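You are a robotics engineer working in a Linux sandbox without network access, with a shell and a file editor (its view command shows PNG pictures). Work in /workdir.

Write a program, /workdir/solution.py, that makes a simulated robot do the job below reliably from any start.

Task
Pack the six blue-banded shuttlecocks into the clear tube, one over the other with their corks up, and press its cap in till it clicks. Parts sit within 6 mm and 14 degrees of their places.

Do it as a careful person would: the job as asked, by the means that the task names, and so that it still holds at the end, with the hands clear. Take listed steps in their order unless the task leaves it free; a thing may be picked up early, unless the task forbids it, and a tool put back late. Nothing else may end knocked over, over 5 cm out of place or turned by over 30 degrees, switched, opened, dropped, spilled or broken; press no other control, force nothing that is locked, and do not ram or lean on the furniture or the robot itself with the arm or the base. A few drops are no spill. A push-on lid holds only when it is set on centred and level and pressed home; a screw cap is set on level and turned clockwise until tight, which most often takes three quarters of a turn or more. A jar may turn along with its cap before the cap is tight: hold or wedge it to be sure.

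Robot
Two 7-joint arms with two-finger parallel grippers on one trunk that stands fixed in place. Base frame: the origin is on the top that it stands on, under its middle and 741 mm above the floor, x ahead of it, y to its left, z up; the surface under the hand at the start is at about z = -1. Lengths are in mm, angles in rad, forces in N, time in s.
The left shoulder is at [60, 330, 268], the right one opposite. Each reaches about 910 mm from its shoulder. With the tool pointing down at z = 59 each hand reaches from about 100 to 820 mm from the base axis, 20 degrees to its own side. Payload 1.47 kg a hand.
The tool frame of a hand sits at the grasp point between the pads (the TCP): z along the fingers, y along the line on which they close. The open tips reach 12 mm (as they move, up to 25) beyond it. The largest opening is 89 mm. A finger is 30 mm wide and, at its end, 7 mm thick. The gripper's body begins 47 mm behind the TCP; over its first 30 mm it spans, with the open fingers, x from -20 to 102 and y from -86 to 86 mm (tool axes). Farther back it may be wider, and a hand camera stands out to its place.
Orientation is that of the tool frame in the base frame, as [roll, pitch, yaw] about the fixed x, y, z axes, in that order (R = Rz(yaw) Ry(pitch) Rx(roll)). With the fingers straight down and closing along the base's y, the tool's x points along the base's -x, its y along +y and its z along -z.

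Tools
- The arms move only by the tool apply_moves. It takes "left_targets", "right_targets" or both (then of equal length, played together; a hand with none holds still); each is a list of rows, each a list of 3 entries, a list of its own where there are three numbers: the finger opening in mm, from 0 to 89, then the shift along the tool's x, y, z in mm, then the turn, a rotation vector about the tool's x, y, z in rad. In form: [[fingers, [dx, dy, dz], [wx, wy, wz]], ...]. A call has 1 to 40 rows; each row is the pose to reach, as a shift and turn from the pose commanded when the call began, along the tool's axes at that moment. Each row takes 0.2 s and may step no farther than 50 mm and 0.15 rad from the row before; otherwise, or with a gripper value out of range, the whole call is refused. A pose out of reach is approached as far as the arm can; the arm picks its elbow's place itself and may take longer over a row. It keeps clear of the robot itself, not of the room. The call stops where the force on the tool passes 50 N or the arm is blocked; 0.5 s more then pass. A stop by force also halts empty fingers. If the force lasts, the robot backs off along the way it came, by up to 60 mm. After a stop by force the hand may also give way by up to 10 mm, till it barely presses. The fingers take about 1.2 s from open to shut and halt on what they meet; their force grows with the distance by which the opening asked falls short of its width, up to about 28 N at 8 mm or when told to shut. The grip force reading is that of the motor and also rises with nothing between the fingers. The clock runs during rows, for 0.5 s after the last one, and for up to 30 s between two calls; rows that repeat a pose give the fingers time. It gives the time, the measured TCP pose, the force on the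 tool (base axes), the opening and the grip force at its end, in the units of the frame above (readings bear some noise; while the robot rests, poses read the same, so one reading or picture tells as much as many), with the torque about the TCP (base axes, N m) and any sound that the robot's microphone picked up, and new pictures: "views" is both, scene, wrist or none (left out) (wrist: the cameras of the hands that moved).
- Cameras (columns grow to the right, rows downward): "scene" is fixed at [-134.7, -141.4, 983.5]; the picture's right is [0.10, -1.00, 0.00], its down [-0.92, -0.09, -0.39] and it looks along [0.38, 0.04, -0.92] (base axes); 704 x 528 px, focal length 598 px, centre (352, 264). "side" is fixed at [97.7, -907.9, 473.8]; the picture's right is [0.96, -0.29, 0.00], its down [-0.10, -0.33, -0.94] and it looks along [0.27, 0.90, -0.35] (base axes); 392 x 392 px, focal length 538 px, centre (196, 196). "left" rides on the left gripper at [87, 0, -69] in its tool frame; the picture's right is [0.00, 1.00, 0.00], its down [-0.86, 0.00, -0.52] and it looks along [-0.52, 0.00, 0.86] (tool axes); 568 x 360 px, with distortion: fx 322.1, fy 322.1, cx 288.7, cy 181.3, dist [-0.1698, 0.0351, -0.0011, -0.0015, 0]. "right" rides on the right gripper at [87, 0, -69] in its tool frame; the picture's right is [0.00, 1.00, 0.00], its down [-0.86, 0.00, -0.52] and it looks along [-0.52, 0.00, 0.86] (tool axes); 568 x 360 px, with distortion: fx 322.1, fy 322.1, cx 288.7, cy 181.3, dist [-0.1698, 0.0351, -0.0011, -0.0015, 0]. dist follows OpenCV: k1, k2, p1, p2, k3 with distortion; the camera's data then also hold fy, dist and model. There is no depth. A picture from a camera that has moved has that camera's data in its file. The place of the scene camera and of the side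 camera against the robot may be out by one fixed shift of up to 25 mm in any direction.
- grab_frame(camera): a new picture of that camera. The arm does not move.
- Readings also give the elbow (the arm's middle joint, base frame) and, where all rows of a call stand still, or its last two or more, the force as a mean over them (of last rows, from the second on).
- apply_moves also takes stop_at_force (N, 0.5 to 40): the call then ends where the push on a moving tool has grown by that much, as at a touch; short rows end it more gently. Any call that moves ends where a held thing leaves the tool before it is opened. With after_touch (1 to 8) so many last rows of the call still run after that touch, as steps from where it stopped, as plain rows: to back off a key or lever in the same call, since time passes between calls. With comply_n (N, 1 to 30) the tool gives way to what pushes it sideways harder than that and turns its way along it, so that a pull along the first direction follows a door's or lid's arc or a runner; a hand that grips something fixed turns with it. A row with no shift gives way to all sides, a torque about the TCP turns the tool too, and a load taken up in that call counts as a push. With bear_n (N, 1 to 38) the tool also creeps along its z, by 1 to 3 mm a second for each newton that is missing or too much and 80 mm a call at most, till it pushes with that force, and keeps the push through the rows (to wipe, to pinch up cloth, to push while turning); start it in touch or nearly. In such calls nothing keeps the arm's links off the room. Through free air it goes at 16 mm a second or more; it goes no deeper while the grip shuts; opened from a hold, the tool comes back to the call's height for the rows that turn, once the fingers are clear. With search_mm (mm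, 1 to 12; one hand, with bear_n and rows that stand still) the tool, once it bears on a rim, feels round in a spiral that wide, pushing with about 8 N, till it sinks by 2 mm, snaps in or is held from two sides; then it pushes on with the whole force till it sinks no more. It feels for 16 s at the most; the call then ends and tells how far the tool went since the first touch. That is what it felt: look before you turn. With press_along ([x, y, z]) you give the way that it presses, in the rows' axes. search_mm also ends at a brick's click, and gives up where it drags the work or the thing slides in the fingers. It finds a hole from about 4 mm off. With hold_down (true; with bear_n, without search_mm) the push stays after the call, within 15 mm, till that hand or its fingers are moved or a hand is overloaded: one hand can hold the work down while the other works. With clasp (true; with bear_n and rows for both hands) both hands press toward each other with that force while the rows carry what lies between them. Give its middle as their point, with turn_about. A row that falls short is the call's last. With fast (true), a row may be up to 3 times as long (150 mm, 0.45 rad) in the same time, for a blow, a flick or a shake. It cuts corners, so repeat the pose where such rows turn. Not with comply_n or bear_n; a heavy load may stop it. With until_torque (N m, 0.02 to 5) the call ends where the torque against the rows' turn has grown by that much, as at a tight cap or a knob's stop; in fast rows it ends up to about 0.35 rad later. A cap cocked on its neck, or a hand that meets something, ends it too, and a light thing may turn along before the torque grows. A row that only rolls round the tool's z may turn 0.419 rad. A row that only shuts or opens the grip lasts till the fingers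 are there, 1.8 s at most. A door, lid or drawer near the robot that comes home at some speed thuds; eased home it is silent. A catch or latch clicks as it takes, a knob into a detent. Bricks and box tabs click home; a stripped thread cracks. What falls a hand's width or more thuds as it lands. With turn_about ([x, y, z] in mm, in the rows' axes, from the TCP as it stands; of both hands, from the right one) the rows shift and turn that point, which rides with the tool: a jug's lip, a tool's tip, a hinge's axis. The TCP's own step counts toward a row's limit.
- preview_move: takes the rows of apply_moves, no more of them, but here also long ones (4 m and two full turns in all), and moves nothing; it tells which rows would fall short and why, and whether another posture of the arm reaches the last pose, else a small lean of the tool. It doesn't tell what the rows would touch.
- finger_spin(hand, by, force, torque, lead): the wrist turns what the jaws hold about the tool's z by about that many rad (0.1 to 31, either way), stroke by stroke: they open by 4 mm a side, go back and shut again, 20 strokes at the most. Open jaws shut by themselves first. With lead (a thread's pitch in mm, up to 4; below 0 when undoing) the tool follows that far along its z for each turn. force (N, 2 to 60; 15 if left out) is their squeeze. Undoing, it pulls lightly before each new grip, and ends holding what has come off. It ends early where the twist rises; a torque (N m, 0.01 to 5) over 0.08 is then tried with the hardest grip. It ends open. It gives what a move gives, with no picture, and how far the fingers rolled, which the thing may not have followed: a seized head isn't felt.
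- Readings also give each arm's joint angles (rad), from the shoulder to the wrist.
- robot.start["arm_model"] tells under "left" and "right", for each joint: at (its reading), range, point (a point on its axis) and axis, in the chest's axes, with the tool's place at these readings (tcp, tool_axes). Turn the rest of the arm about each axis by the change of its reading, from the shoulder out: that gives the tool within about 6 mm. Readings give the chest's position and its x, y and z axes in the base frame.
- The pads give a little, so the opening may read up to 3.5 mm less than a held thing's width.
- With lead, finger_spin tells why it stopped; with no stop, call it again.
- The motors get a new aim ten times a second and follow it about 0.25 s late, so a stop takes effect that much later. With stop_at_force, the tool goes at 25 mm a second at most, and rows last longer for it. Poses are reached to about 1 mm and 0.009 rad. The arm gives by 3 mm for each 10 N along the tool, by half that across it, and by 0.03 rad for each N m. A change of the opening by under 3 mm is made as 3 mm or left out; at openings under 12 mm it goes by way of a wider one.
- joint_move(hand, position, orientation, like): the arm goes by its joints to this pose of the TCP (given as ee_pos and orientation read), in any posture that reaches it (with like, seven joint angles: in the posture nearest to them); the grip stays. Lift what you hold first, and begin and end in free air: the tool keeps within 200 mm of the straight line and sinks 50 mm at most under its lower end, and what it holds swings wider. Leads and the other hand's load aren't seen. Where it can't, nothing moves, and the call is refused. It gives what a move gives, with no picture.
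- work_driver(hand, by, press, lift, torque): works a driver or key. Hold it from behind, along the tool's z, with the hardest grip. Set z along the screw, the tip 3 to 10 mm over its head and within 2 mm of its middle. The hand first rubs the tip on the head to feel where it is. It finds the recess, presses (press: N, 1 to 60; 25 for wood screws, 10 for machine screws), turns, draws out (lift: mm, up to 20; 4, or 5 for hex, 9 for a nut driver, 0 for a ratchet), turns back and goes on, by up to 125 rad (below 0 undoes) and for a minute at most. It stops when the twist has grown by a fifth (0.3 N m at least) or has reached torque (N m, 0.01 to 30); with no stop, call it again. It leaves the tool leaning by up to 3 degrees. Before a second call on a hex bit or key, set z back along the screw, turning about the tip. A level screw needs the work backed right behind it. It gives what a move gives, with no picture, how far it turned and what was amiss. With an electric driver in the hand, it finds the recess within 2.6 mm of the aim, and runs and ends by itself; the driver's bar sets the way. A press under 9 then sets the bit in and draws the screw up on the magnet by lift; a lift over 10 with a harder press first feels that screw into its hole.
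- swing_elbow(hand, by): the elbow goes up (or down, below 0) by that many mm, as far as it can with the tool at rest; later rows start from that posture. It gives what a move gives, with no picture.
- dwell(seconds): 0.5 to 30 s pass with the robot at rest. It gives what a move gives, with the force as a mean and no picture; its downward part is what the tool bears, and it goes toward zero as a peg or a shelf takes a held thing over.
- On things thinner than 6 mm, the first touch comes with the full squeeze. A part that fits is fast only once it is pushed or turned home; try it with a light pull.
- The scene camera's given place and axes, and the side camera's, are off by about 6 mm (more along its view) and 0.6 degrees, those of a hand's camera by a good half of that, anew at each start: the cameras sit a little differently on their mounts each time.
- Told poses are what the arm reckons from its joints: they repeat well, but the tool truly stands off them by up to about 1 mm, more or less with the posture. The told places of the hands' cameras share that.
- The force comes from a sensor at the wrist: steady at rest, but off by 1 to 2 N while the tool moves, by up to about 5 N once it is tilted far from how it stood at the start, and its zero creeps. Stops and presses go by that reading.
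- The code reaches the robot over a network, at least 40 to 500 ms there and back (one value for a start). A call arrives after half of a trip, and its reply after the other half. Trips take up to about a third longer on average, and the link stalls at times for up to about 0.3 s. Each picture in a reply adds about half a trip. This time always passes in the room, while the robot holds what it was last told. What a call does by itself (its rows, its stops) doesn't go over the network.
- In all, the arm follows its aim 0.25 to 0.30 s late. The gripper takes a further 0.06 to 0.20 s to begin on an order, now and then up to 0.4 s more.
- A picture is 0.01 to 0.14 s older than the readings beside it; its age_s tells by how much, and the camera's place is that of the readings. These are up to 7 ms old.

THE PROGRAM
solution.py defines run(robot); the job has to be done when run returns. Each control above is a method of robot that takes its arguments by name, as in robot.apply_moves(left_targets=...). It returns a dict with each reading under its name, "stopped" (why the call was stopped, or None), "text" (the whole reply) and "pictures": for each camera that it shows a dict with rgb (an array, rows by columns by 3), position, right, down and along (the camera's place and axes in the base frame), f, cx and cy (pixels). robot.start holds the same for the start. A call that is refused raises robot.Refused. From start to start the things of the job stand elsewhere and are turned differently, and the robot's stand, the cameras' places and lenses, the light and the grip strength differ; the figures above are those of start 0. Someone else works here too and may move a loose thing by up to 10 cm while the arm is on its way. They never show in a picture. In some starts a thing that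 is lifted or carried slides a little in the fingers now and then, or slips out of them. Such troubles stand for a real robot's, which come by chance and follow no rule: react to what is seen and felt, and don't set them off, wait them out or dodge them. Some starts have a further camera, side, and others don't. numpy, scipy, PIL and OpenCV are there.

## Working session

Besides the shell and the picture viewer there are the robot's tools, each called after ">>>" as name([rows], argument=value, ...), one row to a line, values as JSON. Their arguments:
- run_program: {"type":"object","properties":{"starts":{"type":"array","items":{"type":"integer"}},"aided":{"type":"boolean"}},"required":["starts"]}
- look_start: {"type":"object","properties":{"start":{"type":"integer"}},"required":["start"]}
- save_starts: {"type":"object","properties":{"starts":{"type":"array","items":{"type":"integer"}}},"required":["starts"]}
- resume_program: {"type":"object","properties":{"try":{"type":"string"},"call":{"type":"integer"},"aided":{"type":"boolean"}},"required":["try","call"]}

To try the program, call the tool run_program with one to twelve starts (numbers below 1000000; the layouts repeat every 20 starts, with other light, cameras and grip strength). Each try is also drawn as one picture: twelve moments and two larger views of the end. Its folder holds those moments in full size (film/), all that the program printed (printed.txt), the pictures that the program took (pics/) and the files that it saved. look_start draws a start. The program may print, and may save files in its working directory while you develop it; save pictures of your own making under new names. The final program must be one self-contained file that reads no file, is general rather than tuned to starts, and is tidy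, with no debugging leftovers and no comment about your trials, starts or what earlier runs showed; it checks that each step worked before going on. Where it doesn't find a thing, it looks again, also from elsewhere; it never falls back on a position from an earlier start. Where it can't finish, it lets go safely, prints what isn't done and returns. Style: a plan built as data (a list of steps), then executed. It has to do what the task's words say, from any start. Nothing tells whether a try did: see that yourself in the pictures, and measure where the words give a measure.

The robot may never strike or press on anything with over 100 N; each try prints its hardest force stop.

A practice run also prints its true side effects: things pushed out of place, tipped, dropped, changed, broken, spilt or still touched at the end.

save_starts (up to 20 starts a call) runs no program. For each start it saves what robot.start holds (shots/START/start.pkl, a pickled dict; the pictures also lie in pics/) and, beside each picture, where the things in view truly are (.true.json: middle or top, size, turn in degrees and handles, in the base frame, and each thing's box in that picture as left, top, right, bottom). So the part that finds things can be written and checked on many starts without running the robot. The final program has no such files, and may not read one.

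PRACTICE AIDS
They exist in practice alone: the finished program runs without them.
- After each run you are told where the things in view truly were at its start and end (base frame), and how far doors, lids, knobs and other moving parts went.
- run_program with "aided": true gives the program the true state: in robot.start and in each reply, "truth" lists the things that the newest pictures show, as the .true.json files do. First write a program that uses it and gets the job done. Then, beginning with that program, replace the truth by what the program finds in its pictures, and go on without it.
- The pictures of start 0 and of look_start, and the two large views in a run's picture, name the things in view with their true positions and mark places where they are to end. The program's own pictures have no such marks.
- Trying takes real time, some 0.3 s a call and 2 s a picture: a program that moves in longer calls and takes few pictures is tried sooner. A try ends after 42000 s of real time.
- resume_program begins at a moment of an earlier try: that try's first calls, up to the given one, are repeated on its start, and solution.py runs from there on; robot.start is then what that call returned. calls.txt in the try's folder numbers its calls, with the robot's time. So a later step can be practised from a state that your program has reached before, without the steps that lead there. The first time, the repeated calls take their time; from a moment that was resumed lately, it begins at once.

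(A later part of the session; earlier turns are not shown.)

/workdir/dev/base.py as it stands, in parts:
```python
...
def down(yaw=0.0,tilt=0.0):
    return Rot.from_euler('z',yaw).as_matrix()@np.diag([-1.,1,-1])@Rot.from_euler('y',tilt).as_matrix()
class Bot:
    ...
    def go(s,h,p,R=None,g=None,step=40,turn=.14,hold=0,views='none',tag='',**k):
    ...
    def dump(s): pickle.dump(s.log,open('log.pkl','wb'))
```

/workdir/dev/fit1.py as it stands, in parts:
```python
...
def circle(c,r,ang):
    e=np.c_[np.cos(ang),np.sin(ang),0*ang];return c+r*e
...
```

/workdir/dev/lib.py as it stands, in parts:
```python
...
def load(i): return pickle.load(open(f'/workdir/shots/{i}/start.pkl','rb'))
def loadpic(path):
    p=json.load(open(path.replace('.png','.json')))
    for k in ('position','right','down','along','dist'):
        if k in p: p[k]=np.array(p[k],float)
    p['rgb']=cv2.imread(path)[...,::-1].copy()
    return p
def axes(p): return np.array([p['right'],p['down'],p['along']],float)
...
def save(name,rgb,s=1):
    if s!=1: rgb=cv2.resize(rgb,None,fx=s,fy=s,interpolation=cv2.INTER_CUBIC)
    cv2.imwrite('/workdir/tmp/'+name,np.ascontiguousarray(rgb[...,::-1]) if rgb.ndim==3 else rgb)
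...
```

View /workdir/tmp/a.png

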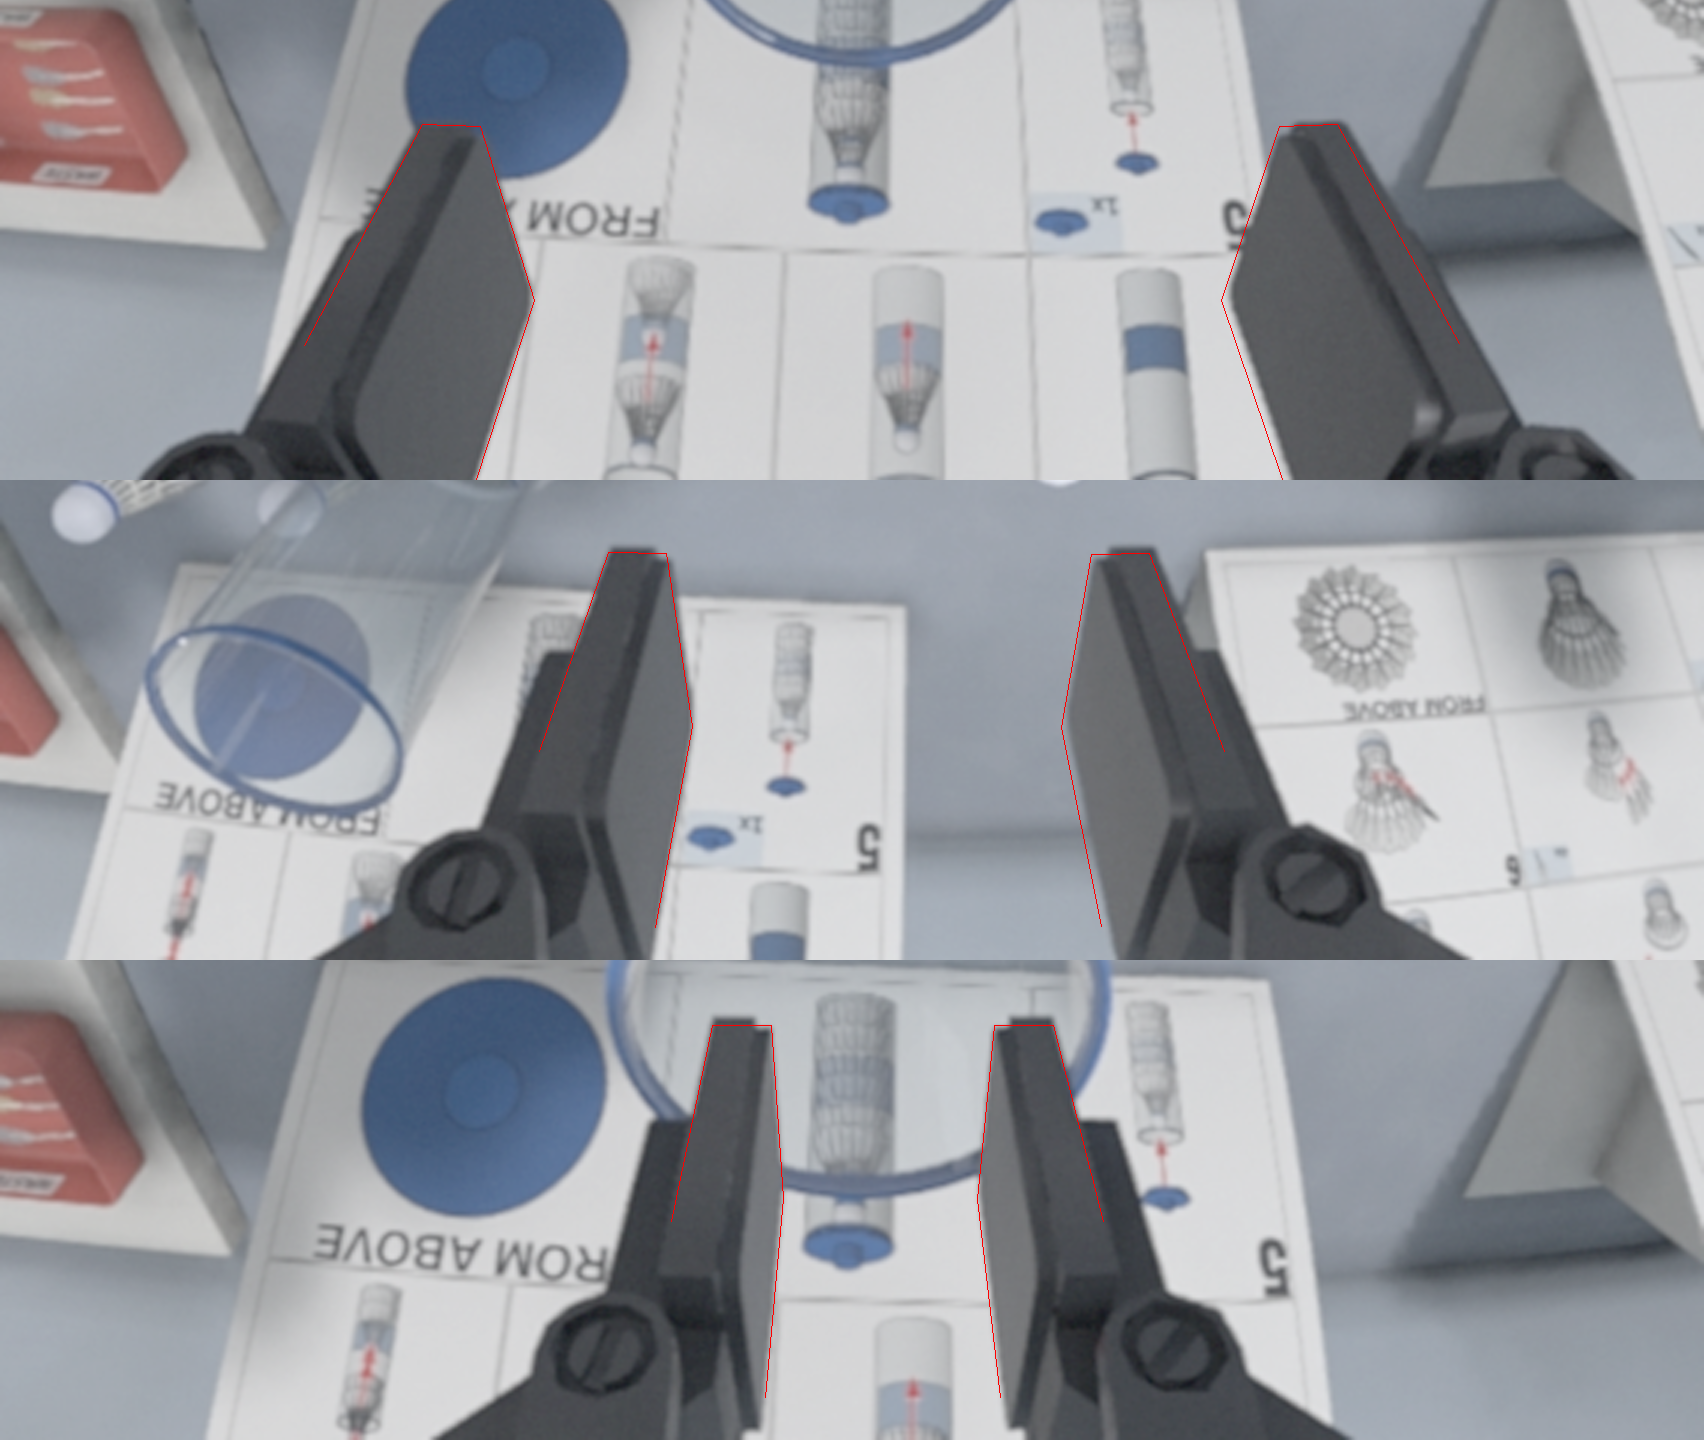

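```bash
cd /workdir/dev; cat > p1_see.py <<'E'
"""Packs the six blue-banded shuttlecocks into the tube and presses its cap in.

Lengths are in mm, angles in rad, forces in N; places are in the base frame.
"""
from dataclasses import dataclass

import cv2
import numpy as np
from scipy import ndimage
from scipy.optimize import least_squares
from scipy.spatial.transform import Rotation

X, Y, UP = np.eye(3)

# A shuttlecock, measured along its axis from the middle of the cork's dome.
CORK_RADIUS = 13.0
BAND_TOP, BAND_FOOT = -6.7, -10.7
SKIRT_FOOT, SKIRT_RADIUS = -72.0, 32.0
VANE_TOP, VANE_RADIUS = -45.0, 24.0
LYING_SLOPE = -0.26
# The tube, measured from the middle of its blue rim.
RIM_RADIUS, TUBE_HEIGHT = 36.45, 233.0
# The cap, measured from the middle of its upper face.
CAP_RADIUS, CAP_HEIGHT = 38.4, 11.0
KNOB_RADIUS, KNOB_HEIGHT = 12.0, 12.0


def unit(v):
    return v / (np.linalg.norm(v, axis=-1, keepdims=True) + 1e-12)


def heading(angle, slope=0.0):
    return np.array([np.cos(angle) * np.cos(slope), np.sin(angle) * np.cos(slope), np.sin(slope)])


def bearing(v):
    return np.arctan2(v[..., 1], v[..., 0])


def wrap(angle):
    return (angle + np.pi) % (2 * np.pi) - np.pi


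def apart(a, b):
    """The level distance between two places."""
    return np.linalg.norm(np.asarray(a)[..., :2] - np.asarray(b)[..., :2], axis=-1)


def turn(rotation_vector):
    return Rotation.from_rotvec(rotation_vector).as_matrix()


def turn_of(matrix):
    return Rotation.from_matrix(matrix).as_rotvec()


# ---------------------------------------------------------------- pictures

class View:
    """A picture with its camera. Its fields are logarithms, so that light and shade cancel."""

    def __init__(self, picture, mount=np.zeros(6)):
        told = np.array([picture["right"], picture["down"], picture["along"]], float)
        self.eye = np.array(picture["position"], float) + mount[:3] @ told
        self.axes = turn(mount[3:]).T @ told
        self.focal = np.array([picture["f"], picture.get("fy", picture["f"])])
        self.centre = np.array([picture["cx"], picture["cy"]])
        self.dist = np.array(picture.get("dist", np.zeros(5)), float)
        smooth = cv2.GaussianBlur(np.asarray(picture["rgb"], np.float32), (0, 0), 0.6)
        red, green, blue = np.moveaxis(np.log(smooth + 20.0), -1, 0)
        self.size = np.array(red.shape[::-1])
        self.light = red
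        self.blue = blue - red - np.median(blue - red)
        self.green = green - red - np.median(green - red)
        self.clear = np.ones(red.shape, np.uint8)

    def project(self, points):
        x, y, depth = np.moveaxis((points - self.eye) @ self.axes.T, -1, 0)
        depth = np.maximum(depth, 0.5 * np.hypot(x, y) + 1e-6)
        x, y = x / depth, y / depth
        k1, k2, p1, p2, k3 = self.dist
        r2 = x * x + y * y
        scale = 1 + r2 * (k1 + r2 * (k2 + r2 * k3))
        bent = [x * scale + 2 * p1 * x * y + p2 * (r2 + 2 * x * x),
                y * scale + 2 * p2 * x * y + p1 * (r2 + 2 * y * y)]
        return np.stack(bent, -1) * self.focal + self.centre

    def scale(self, point):
        """Pixels for a millimetre at a point."""
        return self.focal[0] / np.linalg.norm(point - self.eye)

    @staticmethod
    def read(field, pixels):
        return ndimage.map_coordinates(field, [pixels[..., 1], pixels[..., 0]], order=1, mode="nearest")

    def shows(self, pixels):
        inside = np.all((pixels > 2) & (pixels < self.size - 3), axis=-1)
        return inside & (self.read(self.clear, pixels) > 0)

    def hide(self, corners):
        """Marks what lies behind a convex body as unseen."""
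        cv2.fillConvexPoly(self.clear, cv2.convexHull(self.project(corners).round().astype(np.int32)), 0)

    def edges(self, outline):
        """Pixels on an outline (lines that run anticlockwise round a thing) and their outward normals."""
        lines = [self.project(line) for line in outline]
        pixels = np.concatenate([(line[1:] + line[:-1]) / 2 for line in lines])
        along = unit(np.concatenate([np.diff(line, axis=0) for line in lines]))
        return pixels, along[:, ::-1] * [-1, 1]

    def support(self, field, outline, width, contrast, shifts=np.zeros((1, 2))):
        """For each shift of an outline, the share of it where the field falls outward."""
        pixels, normals = self.edges(outline)
        pixels = pixels + shifts[:, None]
        fall = self.read(field, pixels - width * normals) - self.read(field, pixels + width * normals)
        shown = self.shows(pixels)
        votes = np.sum(np.clip(fall / contrast, -0.5, 1) * shown, axis=1)
        return votes / np.maximum(shown.sum(axis=1), 0.7 * len(normals))

    def fit(self, field, outline_of, guess, spread, reaches, contrast, line_width=None):
        """Fits an outline's parameters to the field's edges, or to a thin line of a given width.

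        Returns the parameters and the share of the outline that agrees with the picture.
        """
        guess = np.array(guess, float)
        found, share = guess, 0.0
        for reach in reaches:
            pixels, normals = self.edges(outline_of(found))
            steps = np.arange(-reach - 6, reach + 6.01, 0.2)
            profile = self.read(field, pixels[:, None] + steps[:, None] * normals[:, None])
            if line_width:
                answer = (ndimage.gaussian_filter1d(profile, 1.7 * line_width)
                          - ndimage.gaussian_filter1d(profile, 4.0 * line_width))
            else:
                answer = -15 * ndimage.gaussian_filter1d(profile, 4, order=1)
            answer = answer * (np.abs(steps) <= reach) * (1 - 0.3 * (steps / reach) ** 2)
            aims = pixels + steps[answer.argmax(axis=1), None] * normals
            shown = self.shows(pixels)
            used = shown & (answer.max(axis=1) > contrast)

            def misses(values):
                return np.sum((self.edges(outline_of(values))[0] - aims) * normals, axis=1)[used]

            found = least_squares(lambda v: np.r_[misses(v), 0.5 * (v - guess) / spread], found,
                                  loss="soft_l1", f_scale=0.5, x_scale=spread, max_nfev=15).x
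            share = np.sum(np.abs(misses(found)) < 1.5) / max(shown.sum(), 0.5 * len(shown))
        return found, share

    def plan_view(self, field, height):
        """The field as it lies on a level plane before the robot: places (2 mm apart) and values."""
        x, y = np.meshgrid(np.arange(-100.0, 660, 2), np.arange(-600.0, 600, 2), indexing="ij")
        places = np.stack([x, y, np.full_like(x, height)], -1)
        pixels = self.project(places)
        return places, self.read(field, pixels), self.shows(pixels)


def peaks(places, score, least, most):
    top = (score == ndimage.maximum_filter(score, 9)) & (score > least)
    return places[top][np.argsort(-score[top])[:most]]


# ---------------------------------------------------------------- outlines

def arc(centre, radius, first, second, start=0.0, end=2 * np.pi, count=48):
    angles = np.linspace(start, end, count + 1)[:, None]
    return centre + radius * (np.cos(angles) * first + np.sin(angles) * second)


def across(axis, toward):
    """Two directions square to an axis; the first is the nearest to the given one."""
    second = unit(np.cross(axis, toward + 1e-6 * X))
    return np.cross(second, axis), second


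def dome_outline(eye, cork, axis, start=np.pi / 2, end=3 * np.pi / 2):
    distance = np.linalg.norm(eye - cork)
    sight = (eye - cork) / distance
    lean = CORK_RADIUS / distance
    return arc(cork + CORK_RADIUS * lean * sight, CORK_RADIUS * np.sqrt(1 - lean ** 2),
               *across(sight, -axis), start, end, 24)


def band_outline(eye, cork, axis, height=BAND_TOP, half=1.2):
    return arc(cork + height * axis, CORK_RADIUS, *across(axis, eye - cork), -half, half, 18)


def cork_outline(eye, cork, axis):
    return [dome_outline(eye, cork, axis), band_outline(eye, cork, axis)]


def skirt_outline(eye, cork, axis):
    near, side = across(axis, eye - cork)
    foot = cork + SKIRT_FOOT * axis
    above, beside = (eye - foot) @ axis, (eye - foot) @ near
    taper = (SKIRT_RADIUS - VANE_RADIUS) / (VANE_TOP - SKIRT_FOOT)
    half = np.arccos(np.clip((SKIRT_RADIUS - above * taper) / (beside + 1e-6), -1, 1))
    hem = arc(foot, SKIRT_RADIUS, near, side, -half, half if above > 0 else half - 2 * np.pi, 28)
    if half > 2.4:
        return [hem]
    tops = arc(cork + VANE_TOP * axis, VANE_RADIUS, near, side, -half, half, 1)
    return [np.linspace(tops[0], hem[0], 6), hem, np.linspace(hem[-1], tops[1], 6)]


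def fingertip(opening):
    """How far the fingertips reach beyond the TCP."""
    return np.interp(opening, [0, 26, 38, 50, 70, 89], [25.0, 24.6, 23.7, 22.3, 18.2, 12.0])


def finger_outline(opening):
    """The edges of the two fingers that stand out against the room, in the tool's frame."""
    inner, outer, tip = opening / 2, opening / 2 + 7, fingertip(opening)
    ends = [[(15, outer, tip - 14), (15, outer, tip - 3)], [(15, outer - 1, tip), (15, inner + 3, tip)],
            [(11, inner, tip), (-11, inner, tip)], [(-15, inner, tip - 4), (-15, inner, tip - 18)]]
    lines = [np.linspace(*pair, 7) for pair in ends]
    return lines + [line[::-1] * [1, -1, 1] for line in lines]


# ---------------------------------------------------------------- finding things

def fit_rim(view, guess, spread=(20, 20, 20), reaches=(8, 3, 2)):
    width = max(1.5, 3 * view.scale(guess))
    return view.fit(view.blue, lambda v: [arc(v, RIM_RADIUS, X, Y, count=72)], guess, spread, reaches, 0.02, width)


def find_rim(view):
    """The middle of the tube's rim, a thin blue ring, or None."""
    thin = cv2.morphologyEx(view.blue, cv2.MORPH_TOPHAT, np.ones((11, 11), np.uint8))
    places, values, shown = view.plan_view(np.minimum(thin, 0.25), TUBE_HEIGHT - 5)
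    off_ring = np.abs(2 * np.hypot(*np.mgrid[-24:25, -24:25]) - RIM_RADIUS)
    ring, flanks = off_ring < 2, (off_ring > 4) & (off_ring < 9)
    score = cv2.filter2D(values * shown, -1, ring / ring.sum() - flanks / flanks.sum())
    for guess in peaks(places, score, 0.05, 3):
        rim, share = fit_rim(view, guess)
        if share > 0.7 and abs(rim[2] - guess[2]) < 40:
            return rim
    return None


def band_colour(view, cork, axis):
    """Evidence for a blue band (above zero) or a green one (below); larger from near and from the side."""
    sight = unit(view.eye - cork)
    heights = np.linspace(BAND_TOP + 3, BAND_FOOT - 4, 14)
    pixels = view.project(np.array([band_outline(view.eye, cork, axis, h, 0.9) for h in heights]))
    if not view.shows(pixels).all():
        return 0.0
    blue, green = view.read(view.blue, pixels).mean(axis=1), view.read(view.green, pixels).mean(axis=1)
    k = np.argmax(green + 0.5 * blue)
    breadth = (BAND_TOP - BAND_FOOT) * np.linalg.norm(np.cross(sight, axis)) * view.scale(cork)
    return blue[k], green[k], breadth


def shuttle_score(view, cork, axis):
    """How well a shuttlecock near this pose explains the picture, and the cork's best level place."""
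    scale = view.scale(cork)
    moves = np.array([(x, y, 0.0) for x in range(-4, 5, 2) for y in range(-4, 5, 2)])
    shifts = view.project(cork + moves) - view.project(cork)
    head = view.support(view.light, cork_outline(view.eye, cork, axis), 1 + 1.5 * scale, 0.2, shifts)
    skirt = view.support(view.light, skirt_outline(view.eye, cork, axis), 1 + 4 * scale, 0.2, shifts)
    score = (head + skirt + np.minimum(head, skirt)) / 3
    return score.max(), cork + moves[score.argmax()]


def bright_spots(view, height):
    places, light, shown = view.plan_view(view.light, height)
    spot = cv2.GaussianBlur(light, (0, 0), 3.5) - cv2.GaussianBlur(light, (0, 0), 6)
    return peaks(places, spot * shown, 0.03, 60)
E
cat > t1.py <<'E'
from p1_see import *
import lib,time
np.set_printoptions(precision=1,suppress=True,linewidth=200)
ims=[]
for i in range(20):
    P=lib.load(i)['pictures'];s=''
    for c in('scene','right','left'):
        v=View(P[c]);t=time.time();r=find_rim(v)
        S=sorted([shuttle_score(v,g,UP) for g in bright_spots(v,70)],key=lambda a:-a[0])
        print(i,c,r,np.round([a[0]*100 for a in S[:11]]).astype(int),round(time.time()-t,2))
E
python3 t1.py
```

```text
0 scene [ 359.4 -160.   233.4] [100 100 100  99  97  96  95  89  64  55  54] 0.14
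0 right [ 362.1 -134.8  234.8] [100  99  98  96  95  71  44  43  42  41  40] 0.13
0 left [ 361.6 -139.1  230.6] [100  94  94  85  55  55  52  46  43  42  39] 0.13
1 scene [ 292.5 -138.9  217.3] [100  99  98  92  88  87  79  78  69  56  55] 0.13
1 right [ 310.9 -135.4  226.5] [99 98 81 81 61 49 41 40 40 38 38] 0.13
1 left [ 304.7 -136.5  240.2] [99 96 87 47 45 36 36 34 34 32 32] 0.13
2 scene [ 343.1 -138.   246.3] [100  99  99  99  99  98  97  94  60  39  36] 0.13
2 right [ 352.2 -110.   228.4] [100 100  99  92  73  70  49  48  46  44  43] 0.13
2 left [ 345.2 -112.6  226.9] [100  99  96  96  95  73  51  48  38  34  32] 0.13
3 scene [350.6  15.  232.7] [100 100 100 100  98  98  94  91  48  43  43] 0.13
3 right [341.4  30.3 227.6] [100  91  72  58  48  38  37  34  33  33  32] 0.13
3 left None [98 95 54 49 48 47 43 42 41 41 39] 0.12
4 scene [387.1 -79.8 209.6] [99 97 97 96 96 95 94 93 49 46 45] 0.13
4 right [381.7 -77.  221.2] [100  97  94  93  89  60  54  53  52  48  45] 0.13
4 left [370.6 -79.3 222.2] [98 96 81 68 63 56 42 41 40 38 34] 0.13
5 scene [ 347.6 -155.3  253.6] [100  99  99  99  99  98  95  58  57  39  36] 0.13
5 right None [47 41 39 39 38 38 35 29 29 29 28] 0.12
5 left [ 333.1 -151.8  234.1] [99 96 54 45 44 43 40 40 39 38 38] 0.13
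6 scene [ 283.8 -160.9  223. ] [100 100 100  98  97  95  79  46  46  44  44] 0.12
6 right None [66 43 43 38 37 37 37 36 36 35 35] 0.12
6 left None [40 40 40 38 37 36 35 31 30 29 29] 0.12
7 scene [ 253.1 -136.1  221.9] [100  99  99  99  98  96  87  50  49  46  45] 0.13
7 right [ 271.  -138.   223.1] [95 45 44 40 37 36 36 36 33 31 31] 0.13
7 left [ 265.4 -137.1  224.9] [100  95  46  38  35  34  33  33  32  31  31] 0.13
8 scene [ 292.8 -211.4  232.8] [100 100 100 100  99  99  42  41  39  39  34] 0.13
8 right None [100 100  41  41  31  31  31  29  28  28  28] 0.12
8 left None [99 93 50 47 46 39 39 39 39 36 33] 0.13
9 scene [304.2 -68.5 227.6] [100 100  99  99  99  99  99  98  58  44  38] 0.12
9 right [328.2 -69.4 229.4] [100  97  78  46  45  42  41  41  39  38  37] 0.13
9 left None [100 100  66  40  38  36  35  34  33  33  32] 0.13
10 scene [371.2 -39.2 236.1] [100  99  99  99  98  97  93  82  42  42  41] 0.13
10 right [367.9 -49.1 231.8] [100 100  99  95  91  89  70  63  47  47  43] 0.12
10 left [364.  -50.5 229.5] [98 94 84 55 49 46 36 36 35 35 35] 0.13
11 scene [395.2  -2.4 231.1] [100 100 100  99  99  99  99  95  55  49  45] 0.14
11 right [373.2 -17.5 231.9] [100 100  94  76  52  48  47  41  41  40  39] 0.13
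11 left [374.9 -19.9 235.2] [100  99  80  54  53  40  38  36  35  33  33] 0.14
12 scene [286.4 -32.9 218.6] [100 100 100  99  98  97  89  87  43  43  40] 0.14
12 right [294.5 -52.  224. ] [99 99 84 63 43 40 37 36 35 35 34] 0.14
12 left [293.3 -51.7 232.3] [98 98 95 42 38 37 37 34 33 31 30] 0.13
13 scene [ 368.8 -191.8  236.4] [100 100 100  99  99  98  98  60  58  55  39] 0.13
13 right None [96 95 36 34 34 33 33 30 28 27 26] 0.12
13 left [ 347.3 -177.4  229.9] [100  97  95  88  71  67  55  51  41  40  39] 0.13
14 scene [356.2 -63.7 207.4] [99 98 97 96 94 92 48 47 47 44 41] 0.13
14 right [361.  -45.3 231.5] [100  99  97  67  60  58  50  46  45  40  39] 0.13
14 left None [100  97  60  50  37  36  35  35  32  32  32] 0.12
15 scene [293.  -93.  220.3] [100 100 100  99  99  99  97  94  51  45  44] 0.13
15 right [292.9 -73.9 218.3] [100 100  88  65  45  42  41  40  38  38  35] 0.13
15 left [290.5 -75.8 228.7] [100  94  43  41  40  39  37  36  34  31  30] 0.13
16 scene [361.8 -25.3 217.6] [100  99  99  98  98  98  97  96  45  43  43] 0.13
16 right [355.7 -30.8 228.4] [100 100  96  96  68  49  47  43  43  39  37] 0.13
16 left [342.  -26.3 248.3] [100 100  59  53  41  41  37  36  36  33  33] 0.13
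17 scene [ 312.4 -129.7  227.2] [100 100  99  98  95  91  80  73  50  42  38] 0.13
17 right None [92 89 50 40 39 39 38 36 35 35 35] 0.12
17 left [ 296.2 -139.2  223.7] [100  75  70  65  46  33  33  31  31  30  29] 0.13
18 scene [391.2 -16.8 225.8] [100 100 100 100 100 100  94  55  52  48  45] 0.13
18 right [375.  -22.5 228.3] [99 99 95 88 55 42 42 40 39 38 38] 0.13
18 left [373.6 -27.6 232.4] [99 99 82 81 45 44 43 42 37 37 35] 0.13
19 scene [ 313.1 -188.8  221.9] [99 99 98 98 96 94 90 50 41 39 39] 0.13
19 right None [81 65 43 35 35 35 33 33 33 32 31] 0.12
19 left [ 326.  -183.4  221.8] [94 91 62 48 46 41 37 37 33 32 32] 0.13
```

```bash
cd /workdir/dev; cat > t2.py <<'E'
from p1_see import *
import lib,time
np.set_printoptions(precision=0,suppress=True,linewidth=200)
im=np.full((700,1100,3),255,np.uint8)
px=lambda p:(int(550-p[1]),int(600-p[0]))
for c,r in(((60,330),63),((60,-330),63),((0,0),50)):cv2.circle(im,px(c),r,(0,0,0),2)
for i in range(20):
    P=lib.load(i)['pictures']
    v=View(P['scene']);r=find_rim(v)
    w=[a for a in(find_rim(View(P[c])) for c in('left','right')) if a is not None]
    off=(np.mean(w,0)-r) if w else np.zeros(3)
    v.eye+=off;r=r+off
    S=[a[1] for a in [shuttle_score(v,g,UP) for g in bright_spots(v,r[2]-161)] if a[0]>.72]
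    S=np.array(S)
    pl,b,sh=v.plan_view(v.blue,r[2]-222);sc=cv2.GaussianBlur(b*sh*(pl[...,0]<r[0]-50),(0,0),10).astype(float);cap=peaks(pl,sc,.2,1)[0]
    for s in S:cv2.circle(im,px(s),6,(255,0,0),-1)
    cv2.circle(im,px(r),36,(0,150,0),1);cv2.circle(im,px(cap),8,(0,0,255),-1)
    D=apart(S[:,None],S[None])+np.eye(len(S))*999
    print(i,r,'tube',np.sort(apart(S,r))[:3],'pair',D.min().round(),'rbase',apart(S,[60,-330]).min().round(),'post',apart(S,[0,0]).min().round(),'cap',cap,apart(S,cap).min().round(),apart(r,cap).round())
lib.save('a.png',im)
E
python3 t2.py; cd ..; cat > dev/e5.py <<'E'
def run(robot):
  b=Bot(robot)
  try:
    T=find_rim(View(robot.start['pictures']['scene']))
    b.go('left',[330,330,400],down(-.9))
    for h,s in(('right',-1),('left',1)):
        b.go(h,[T[0],T[1],360],down(s*.5),hold=3,views='wrist',tag='cal')
        T=find_rim(View(b.st['pictures'][h]))
        b.go(h,[T[0],T[1],285],down(s*.5),g=45,hold=3,views='wrist',tag='cal')
        b.go(h,[T[0],T[1],300],down(s*1.6),g=26,hold=3,views='wrist',tag='cal')
        b.go(h,[T[0],T[1],285],down(s*2.7),g=89,hold=3,views='wrist',tag='cal')
        b.go(h,[T[0],T[1],285],down(s*3.7),g=45,hold=3,views='wrist',tag='cal')
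        b.go(h,[T[0],T[1],380],down(s*3.7),g=45,hold=3,views='wrist',tag='cal')
        b.go(h,[T[0],T[1],380],down(s*2.),g=45,hold=3,views='wrist',tag='cal')
        b.go(h,[330,s*330,400],down(s*.9),hold=3,views='wrist',tag='park')
  finally:
    b.dump()
E
sed -i "s/b.go('left',\[330,330,400\],down(-.9))/b.go('left',[330,330,400],down(.9))/" dev/e5.py
cat dev/p1_see.py dev/base.py dev/e5.py | sed 's/^        s.show(h,tag.*return r/        return r/' > solution.py
```

```text
0 [ 362. -137.  233.] tube [110. 123. 164.] pair 105.0 rbase 177.0 post 238.0 cap [136. -10.  11.] 120.0 259.0
1 [ 308. -136.  233.] tube [101. 130. 148.] pair 102.0 rbase 110.0 post 246.0 cap [ 182. -114.   11.] 114.0 128.0
2 [ 349. -111.  228.] tube [125. 127. 139.] pair 92.0 rbase 180.0 post 142.0 cap [ 242. -122.    6.] 117.0 107.0
3 [341.  30. 228.] tube [100. 132. 160.] pair 93.0 rbase 261.0 post 183.0 cap [150. 122.   6.] 111.0 212.0
4 [376. -78. 222.] tube [105. 128. 165.] pair 108.0 rbase 250.0 post 226.0 cap [ 126. -100.   -0.] 150.0 251.0
5 [ 333. -152.  234.] tube [111. 122. 122.] pair 116.0 rbase 180.0 post 246.0 cap [116. -92.  12.] 114.0 225.0
6 [ 284. -161.  223.] tube [107. 126. 137.] pair 92.0 rbase 126.0 post 194.0 cap [104. -20.   1.] 125.0 228.0
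7 [ 268. -138.  224.] tube [107. 126. 166.] pair 125.0 rbase 130.0 post 124.0 cap [ 126. -118.    2.] 98.0 144.0
8 [ 293. -211.  233.] tube [114. 126. 159.] pair 97.0 rbase 187.0 post 215.0 cap [  28. -200.   11.] 120.0 265.0
9 [328. -69. 229.] tube [122. 123. 126.] pair 91.0 rbase 176.0 post 240.0 cap [144. -42.   7.] 141.0 186.0
10 [366. -50. 231.] tube [ 96. 110. 128.] pair 103.0 rbase 250.0 post 273.0 cap [160. -94.   9.] 128.0 211.0
11 [374. -19. 234.] tube [109. 127. 148.] pair 102.0 rbase 236.0 post 270.0 cap [164. -12.  12.] 147.0 210.0
12 [294. -52. 228.] tube [113. 122. 129.] pair 91.0 rbase 139.0 post 202.0 cap [118. -24.   6.] 134.0 178.0
13 [ 347. -177.  230.] tube [124. 126. 154.] pair 124.0 rbase 176.0 post 172.0 cap [ 132. -252.    8.] 96.0 228.0
14 [361. -45. 232.] tube [ 94. 130. 135.] pair 111.0 rbase 279.0 post 273.0 cap [146. -22.  10.] 143.0 216.0
15 [292. -75. 223.] tube [123. 127. 179.] pair 118.0 rbase 126.0 post 123.0 cap [126. 108.   1.] 104.0 247.0
16 [349. -29. 238.] tube [108. 127. 153.] pair 93.0 rbase 246.0 post 262.0 cap [220. -38.  16.] 115.0 129.0
17 [ 296. -139.  224.] tube [115. 120. 128.] pair 107.0 rbase 144.0 post 124.0 cap [  72. -198.    2.] 120.0 232.0
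18 [374. -25. 230.] tube [127. 135. 140.] pair 105.0 rbase 276.0 post 228.0 cap [148. -94.   8.] 96.0 237.0
19 [ 326. -183.  222.] tube [113. 128. 153.] pair 94.0 rbase 164.0 post 226.0 cap [ 126. -208.   -0.] 127.0 201.0
```

View /workdir/tmp/a.png

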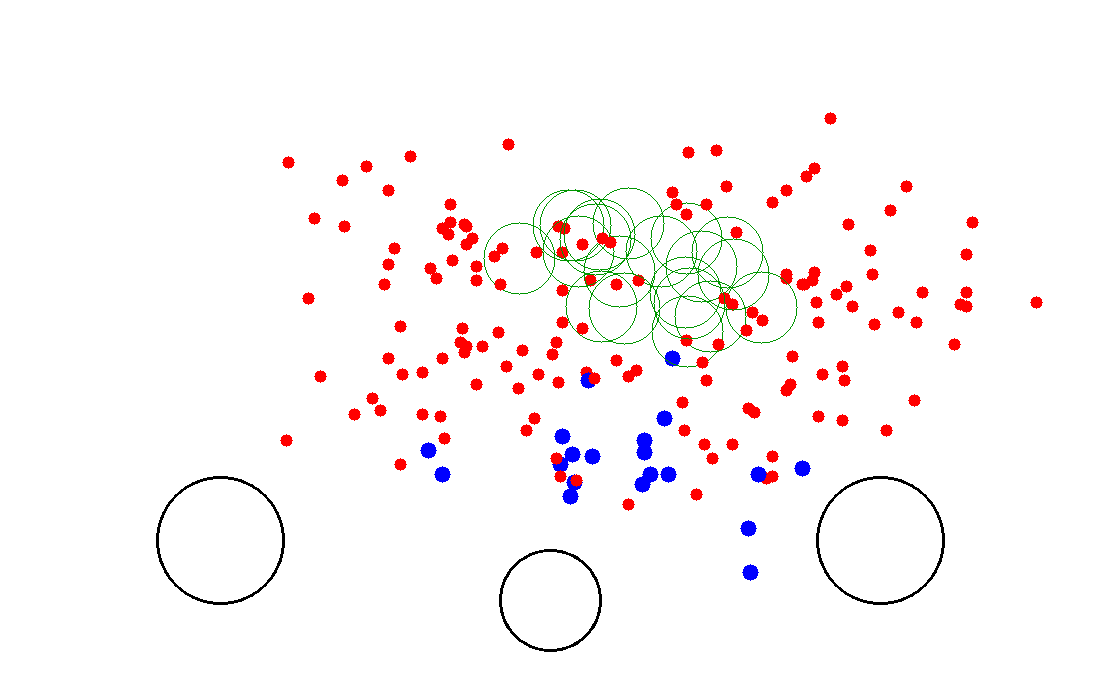

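>>> run_program(starts=[1,2,4,6,7,8,13,16], aided=true)

```text
start 1: the program ran to its end; ended at 49 s after 17 calls; force stops 0; side effects: none; picture: runs/008_start1/film.png
truly, at the start (base frame, mm): 
truly, at the end (base frame, mm):

start 2: the program ran to its end; ended at 57 s after 17 calls; force stops 0; side effects: none; picture: runs/008_start2/film.png
truly, at the start (base frame, mm): 
truly, at the end (base frame, mm):

start 4: the program ran to its end; ended at 52 s after 17 calls; force stops 0; side effects: none; picture: runs/008_start4/film.png
truly, at the start (base frame, mm): 
truly, at the end (base frame, mm):

start 6: the program crashed; ended at 23 s after 10 calls; force stops 0; side effects: none; picture: runs/008_start6/film.png
truly, at the start (base frame, mm): 
truly, at the end (base frame, mm): 
Traceback (most recent call last):
  File "solution.py", line 303, in run
    b.go(h,[T[0],T[1],285],down(s*.5),g=45,hold=3,views='wrist',tag='cal')
            ~^^^
TypeError: 'NoneType' object is not subscriptable

start 7: the program ran to its end; ended at 50 s after 17 calls; force stops 0; side effects: none; picture: runs/008_start7/film.png
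truly, at the start (base frame, mm): 
truly, at the end (base frame, mm):

start 8: the program crashed; ended at 23 s after 10 calls; force stops 0; side effects: none; picture: runs/008_start8/film.png
truly, at the start (base frame, mm): 
truly, at the end (base frame, mm): 
Traceback (most recent call last):
  File "solution.py", line 303, in run
    b.go(h,[T[0],T[1],285],down(s*.5),g=45,hold=3,views='wrist',tag='cal')
            ~^^^
TypeError: 'NoneType' object is not subscriptable

start 13: the program crashed; ended at 26 s after 10 calls; force stops 0; side effects: none; picture: runs/008_start13/film.png
truly, at the start (base frame, mm): 
truly, at the end (base frame, mm): 
Traceback (most recent call last):
  File "solution.py", line 303, in run
    b.go(h,[T[0],T[1],285],down(s*.5),g=45,hold=3,views='wrist',tag='cal')
            ~^^^
TypeError: 'NoneType' object is not subscriptable

start 16: the program ran to its end; ended at 45 s after 17 calls; force stops 0; side effects: none; picture: runs/008_start16/film.png
truly, at the start (base frame, mm): 
truly, at the end (base frame, mm):
```

```bash
cd /workdir/dev; python3 -c "
from lib import *
for s in(6,8,13,1,7,2):
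  L=pickle.load(open(f'../runs/008_start{s}/log.pkl','rb'))
  for k,(t,d) in enumerate(L):
    x=[l for l in d['text'].split('\n') if not l.startswith(('left_','right_','chest','time')) and 'allow a turn' not in l]
    if x:print(s,k,d['left_ee_pos'],d['right_ee_pos'],str(x)[:260])
"
```

```text
6 2 [330.2, 329.2, 400.4] [284.0, -160.8, 359.0] ["right hand out of reach, approached as far as the arm can: row 1 (row 1: the arm would meet the robot's body; short by 37.0 mm and 0.0 rad)"]
6 3 [330.1, 329.2, 400.5] [284.1, -160.8, 359.7] ["right hand out of reach, approached as far as the arm can: row 1 (row 1: the arm would meet the robot's body; short by 1.0 mm and 0.052 rad)"]
6 4 [330.2, 329.2, 400.5] [284.0, -160.8, 359.6] ["right hand out of reach, approached as far as the arm can: row 1 (row 1: the arm would meet the robot's body; short by 2.0 mm and 0.14 rad)"]
6 5 [330.1, 329.2, 400.5] [284.0, -160.8, 359.6] ["right hand out of reach, approached as far as the arm can: row 1 (row 1: the arm would meet the robot's body; short by 0.0 mm and 0.122 rad)"]
6 9 [312.4, 74.8, 379.4] [251.4, -4.7, 475.5] ['left hand out of reach, approached as far as the arm can: row 7 (row 7: the arm would meet the other arm; short by 12.0 mm and 0.017 rad)']
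8 3 [329.8, 329.7, 400.1] [313.6, -196.4, 291.2] ["right hand out of reach, approached as far as the arm can: row 5 (row 5: the arm would meet the robot's body; short by 3.0 mm and 0.157 rad)"]
8 4 [329.8, 329.7, 400.1] [313.6, -196.3, 291.1] ["right hand out of reach, approached as far as the arm can: row 1 (row 1: the arm would meet the robot's body; short by 2.0 mm and 0.14 rad)"]
8 5 [329.8, 329.7, 400.1] [313.6, -196.3, 291.1] ["right hand out of reach, approached as far as the arm can: row 1 (row 1: the arm would meet the robot's body; short by 0.0 mm and 0.122 rad)"]
8 9 [321.3, 32.7, 377.6] [359.1, -69.6, 406.8] ['left hand out of reach, approached as far as the arm can: row 8 (row 8: the arm would meet the other arm; short by 4.0 mm and 0.0 rad)']
13 3 [330.0, 329.8, 399.9] [346.1, -177.6, 288.9] ["right hand out of reach, approached as far as the arm can: row 4 (row 4: the arm would meet the robot's body; short by 3.0 mm and 0.175 rad)"]
13 4 [329.9, 329.8, 399.9] [346.1, -177.6, 289.4] ["right hand out of reach, approached as far as the arm can: row 1 (row 1: the arm would meet the robot's body; short by 2.0 mm and 0.14 rad)"]
13 5 [329.9, 329.8, 399.9] [346.1, -177.6, 289.4] ["right hand out of reach, approached as far as the arm can: row 1 (row 1: the arm would meet the robot's body; short by 0.0 mm and 0.122 rad)"]
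13 9 [338.7, 68.6, 379.5] [408.1, -37.6, 404.2] ['left hand out of reach, approached as far as the arm can: row 7 (row 7: the arm would meet the other arm; short by 12.0 mm and 0.017 rad)']
```

```bash
cd /workdir/dev; python3 -c "
from lib import *
for s in(6,8,13,7):
  L=pickle.load(open(f'../runs/008_start{s}/log.pkl','rb'))
  for k,(t,d) in enumerate(L[:4 if s!=7 else 17]):
    h='right' if k<9 else 'left'
    print(s,k,d[h+'_ee_pos'],d[h+'_orientation'],d[h+'_joint angles'],d[h+'_elbow'],d[h+'_gripper_width'])
"
```

```text
6 0 [370.6, -400.9, 368.1] [3.142, 0.0, 3.141] [-0.965, -0.634, 0.497, 2.117, 0.286, 1.597, 2.595] [2.9, -204.1, 531.0] 88.7
6 1 [283.8, -160.7, 360.1] [-3.14, -0.002, 2.648] [-1.274, -1.473, 0.588, 2.1, 0.833, 2.3, 3.058] [4.0, -46.9, 340.0] 88.7
6 2 [284.0, -160.8, 359.0] [3.142, -0.002, 2.639] [-1.276, -1.477, 0.59, 2.103, 0.834, 2.3, 3.065] [4.1, -45.9, 339.1] 44.5
6 3 [284.1, -160.8, 359.7] [-3.14, -0.002, 2.571] [-1.375, -1.532, 0.55, 2.084, 0.855, 2.382, 3.056] [29.9, -39.1, 324.0] 25.5
8 0 [329.7, -511.6, 416.3] [3.141, 0.0, -3.141] [-0.962, -0.487, 0.251, 1.939, 0.117, 1.676, 2.416] [18.0, -247.0, 550.9] 88.7
8 1 [292.7, -211.3, 359.6] [-3.138, -0.002, 2.642] [-1.37, -1.452, 0.576, 2.149, 0.768, 2.257, 2.899] [30.8, -44.1, 347.1] 88.7
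8 2 [313.5, -196.3, 284.5] [-3.141, 0.004, 2.642] [-1.541, -1.78, 0.613, 2.288, 0.991, 2.4, 2.8] [80.8, -34.1, 249.0] 45.2
8 3 [313.6, -196.4, 291.2] [-3.14, 0.0, 2.122] [-1.901, -1.93, 0.391, 2.211, 0.984, 2.7, 3.054] [174.2, -60.9, 210.1] 26.4
13 0 [378.6, -534.2, 342.2] [-3.142, 0.0, 3.141] [-1.016, -0.367, 0.363, 2.053, 0.127, 1.435, 2.449] [45.1, -270.0, 558.9] 88.8
13 1 [368.5, -191.4, 359.1] [-3.138, -0.002, 2.644] [-1.405, -1.3, 0.754, 1.993, 0.888, 2.131, 3.06] [51.0, -56.0, 383.0] 88.8
13 2 [346.1, -178.2, 284.4] [-3.14, 0.002, 2.643] [-1.391, -1.602, 0.764, 2.227, 1.03, 2.203, 2.998] [43.0, -34.0, 296.1] 44.4
13 3 [346.1, -177.6, 288.9] [-3.14, 0.0, 2.274] [-1.904, -1.92, 0.428, 2.142, 1.147, 2.7, 3.06] [176.1, -62.0, 213.1] 25.6
7 0 [353.6, -298.4, 357.8] [-3.14, 0.0, -3.14] [1.061, -0.81, -0.581, 2.189, -0.412, 1.665, -2.546] [-3.0, -502.9, 501.9] 88.8
7 1 [253.0, -136.3, 359.0] [3.14, 0.0, 2.641] [1.005, -0.696, -0.14, 2.255, -0.089, 1.576, -1.744] [-13.1, -458.9, 526.1] 88.8
7 2 [272.1, -138.0, 284.5] [3.141, 0.002, 2.642] [0.984, -0.686, -0.187, 2.459, -0.122, 1.36, -1.777] [-11.9, -457.0, 528.0] 45.1
7 3 [272.4, -138.0, 299.2] [3.14, 0.002, 1.54] [0.723, -0.668, 0.01, 2.417, 0.003, 1.393, -0.81] [-46.0, -422.0, 529.9] 25.9
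7 4 [272.5, -137.8, 284.6] [3.14, 0.005, 0.443] [0.443, -0.684, 0.22, 2.452, 0.14, 1.368, 0.143] [-75.8, -382.1, 528.0] 88.8
7 5 [272.2, -137.9, 284.1] [3.138, -0.002, -0.558] [0.187, -0.74, 0.407, 2.449, 0.271, 1.4, 1.005] [-102.9, -340.1, 517.0] 45.1
7 6 [272.4, -137.8, 379.1] [3.138, -0.002, -0.558] [0.162, -0.688, 0.36, 2.15, 0.222, 1.646, 1.019] [-88.9, -335.9, 526.1] 45.1
7 7 [272.3, -137.9, 379.4] [3.138, -0.002, 1.142] [0.616, -0.632, 0.079, 2.162, 0.044, 1.606, -0.459] [-48.8, -402.0, 534.8] 45.1
7 8 [329.9, -330.2, 399.3] [3.142, 0.002, 2.245] [0.846, -0.798, -0.461, 2.101, -0.333, 1.772, -1.801] [-39.9, -478.0, 506.1] 45.1
7 9 [271.8, -137.2, 360.5] [3.14, 0.0, -2.641] [0.634, 0.154, 0.572, 1.501, -0.084, 1.513, -1.436] [115.0, 254.9, 551.0] 88.8
7 10 [267.1, -138.4, 285.0] [3.138, 0.0, -2.641] [0.623, 0.138, 0.571, 1.735, -0.077, 1.295, -1.431] [112.1, 257.8, 552.0] 44.8
7 11 [266.1, -138.5, 300.3] [3.14, 0.002, -1.543] [0.681, 0.129, 0.51, 1.696, -0.063, 1.335, -0.34] [108.1, 258.1, 553.0] 25.9
7 12 [266.5, -138.9, 285.4] [3.14, 0.004, -0.442] [0.733, 0.127, 0.452, 1.735, -0.054, 1.293, 0.754] [106.9, 256.9, 553.1] 88.8
7 13 [266.6, -138.0, 285.5] [3.14, 0.003, 0.557] [0.777, 0.119, 0.401, 1.745, -0.045, 1.285, 1.745] [105.0, 257.1, 552.8] 45.1
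7 14 [267.0, -138.3, 379.9] [3.14, 0.003, 0.557] [0.789, 0.15, 0.41, 1.438, -0.058, 1.564, 1.752] [109.0, 250.1, 551.1] 45.1
7 15 [267.2, -138.4, 380.2] [3.14, 0.001, -1.141] [0.691, 0.164, 0.525, 1.429, -0.079, 1.573, 0.07] [114.0, 251.0, 550.0] 45.1
7 16 [329.8, 330.7, 400.2] [3.142, 0.003, -2.243] [0.555, -0.717, -0.319, 2.112, -0.215, 1.717, -1.962] [-63.2, 426.0, 521.9] 45.1
```

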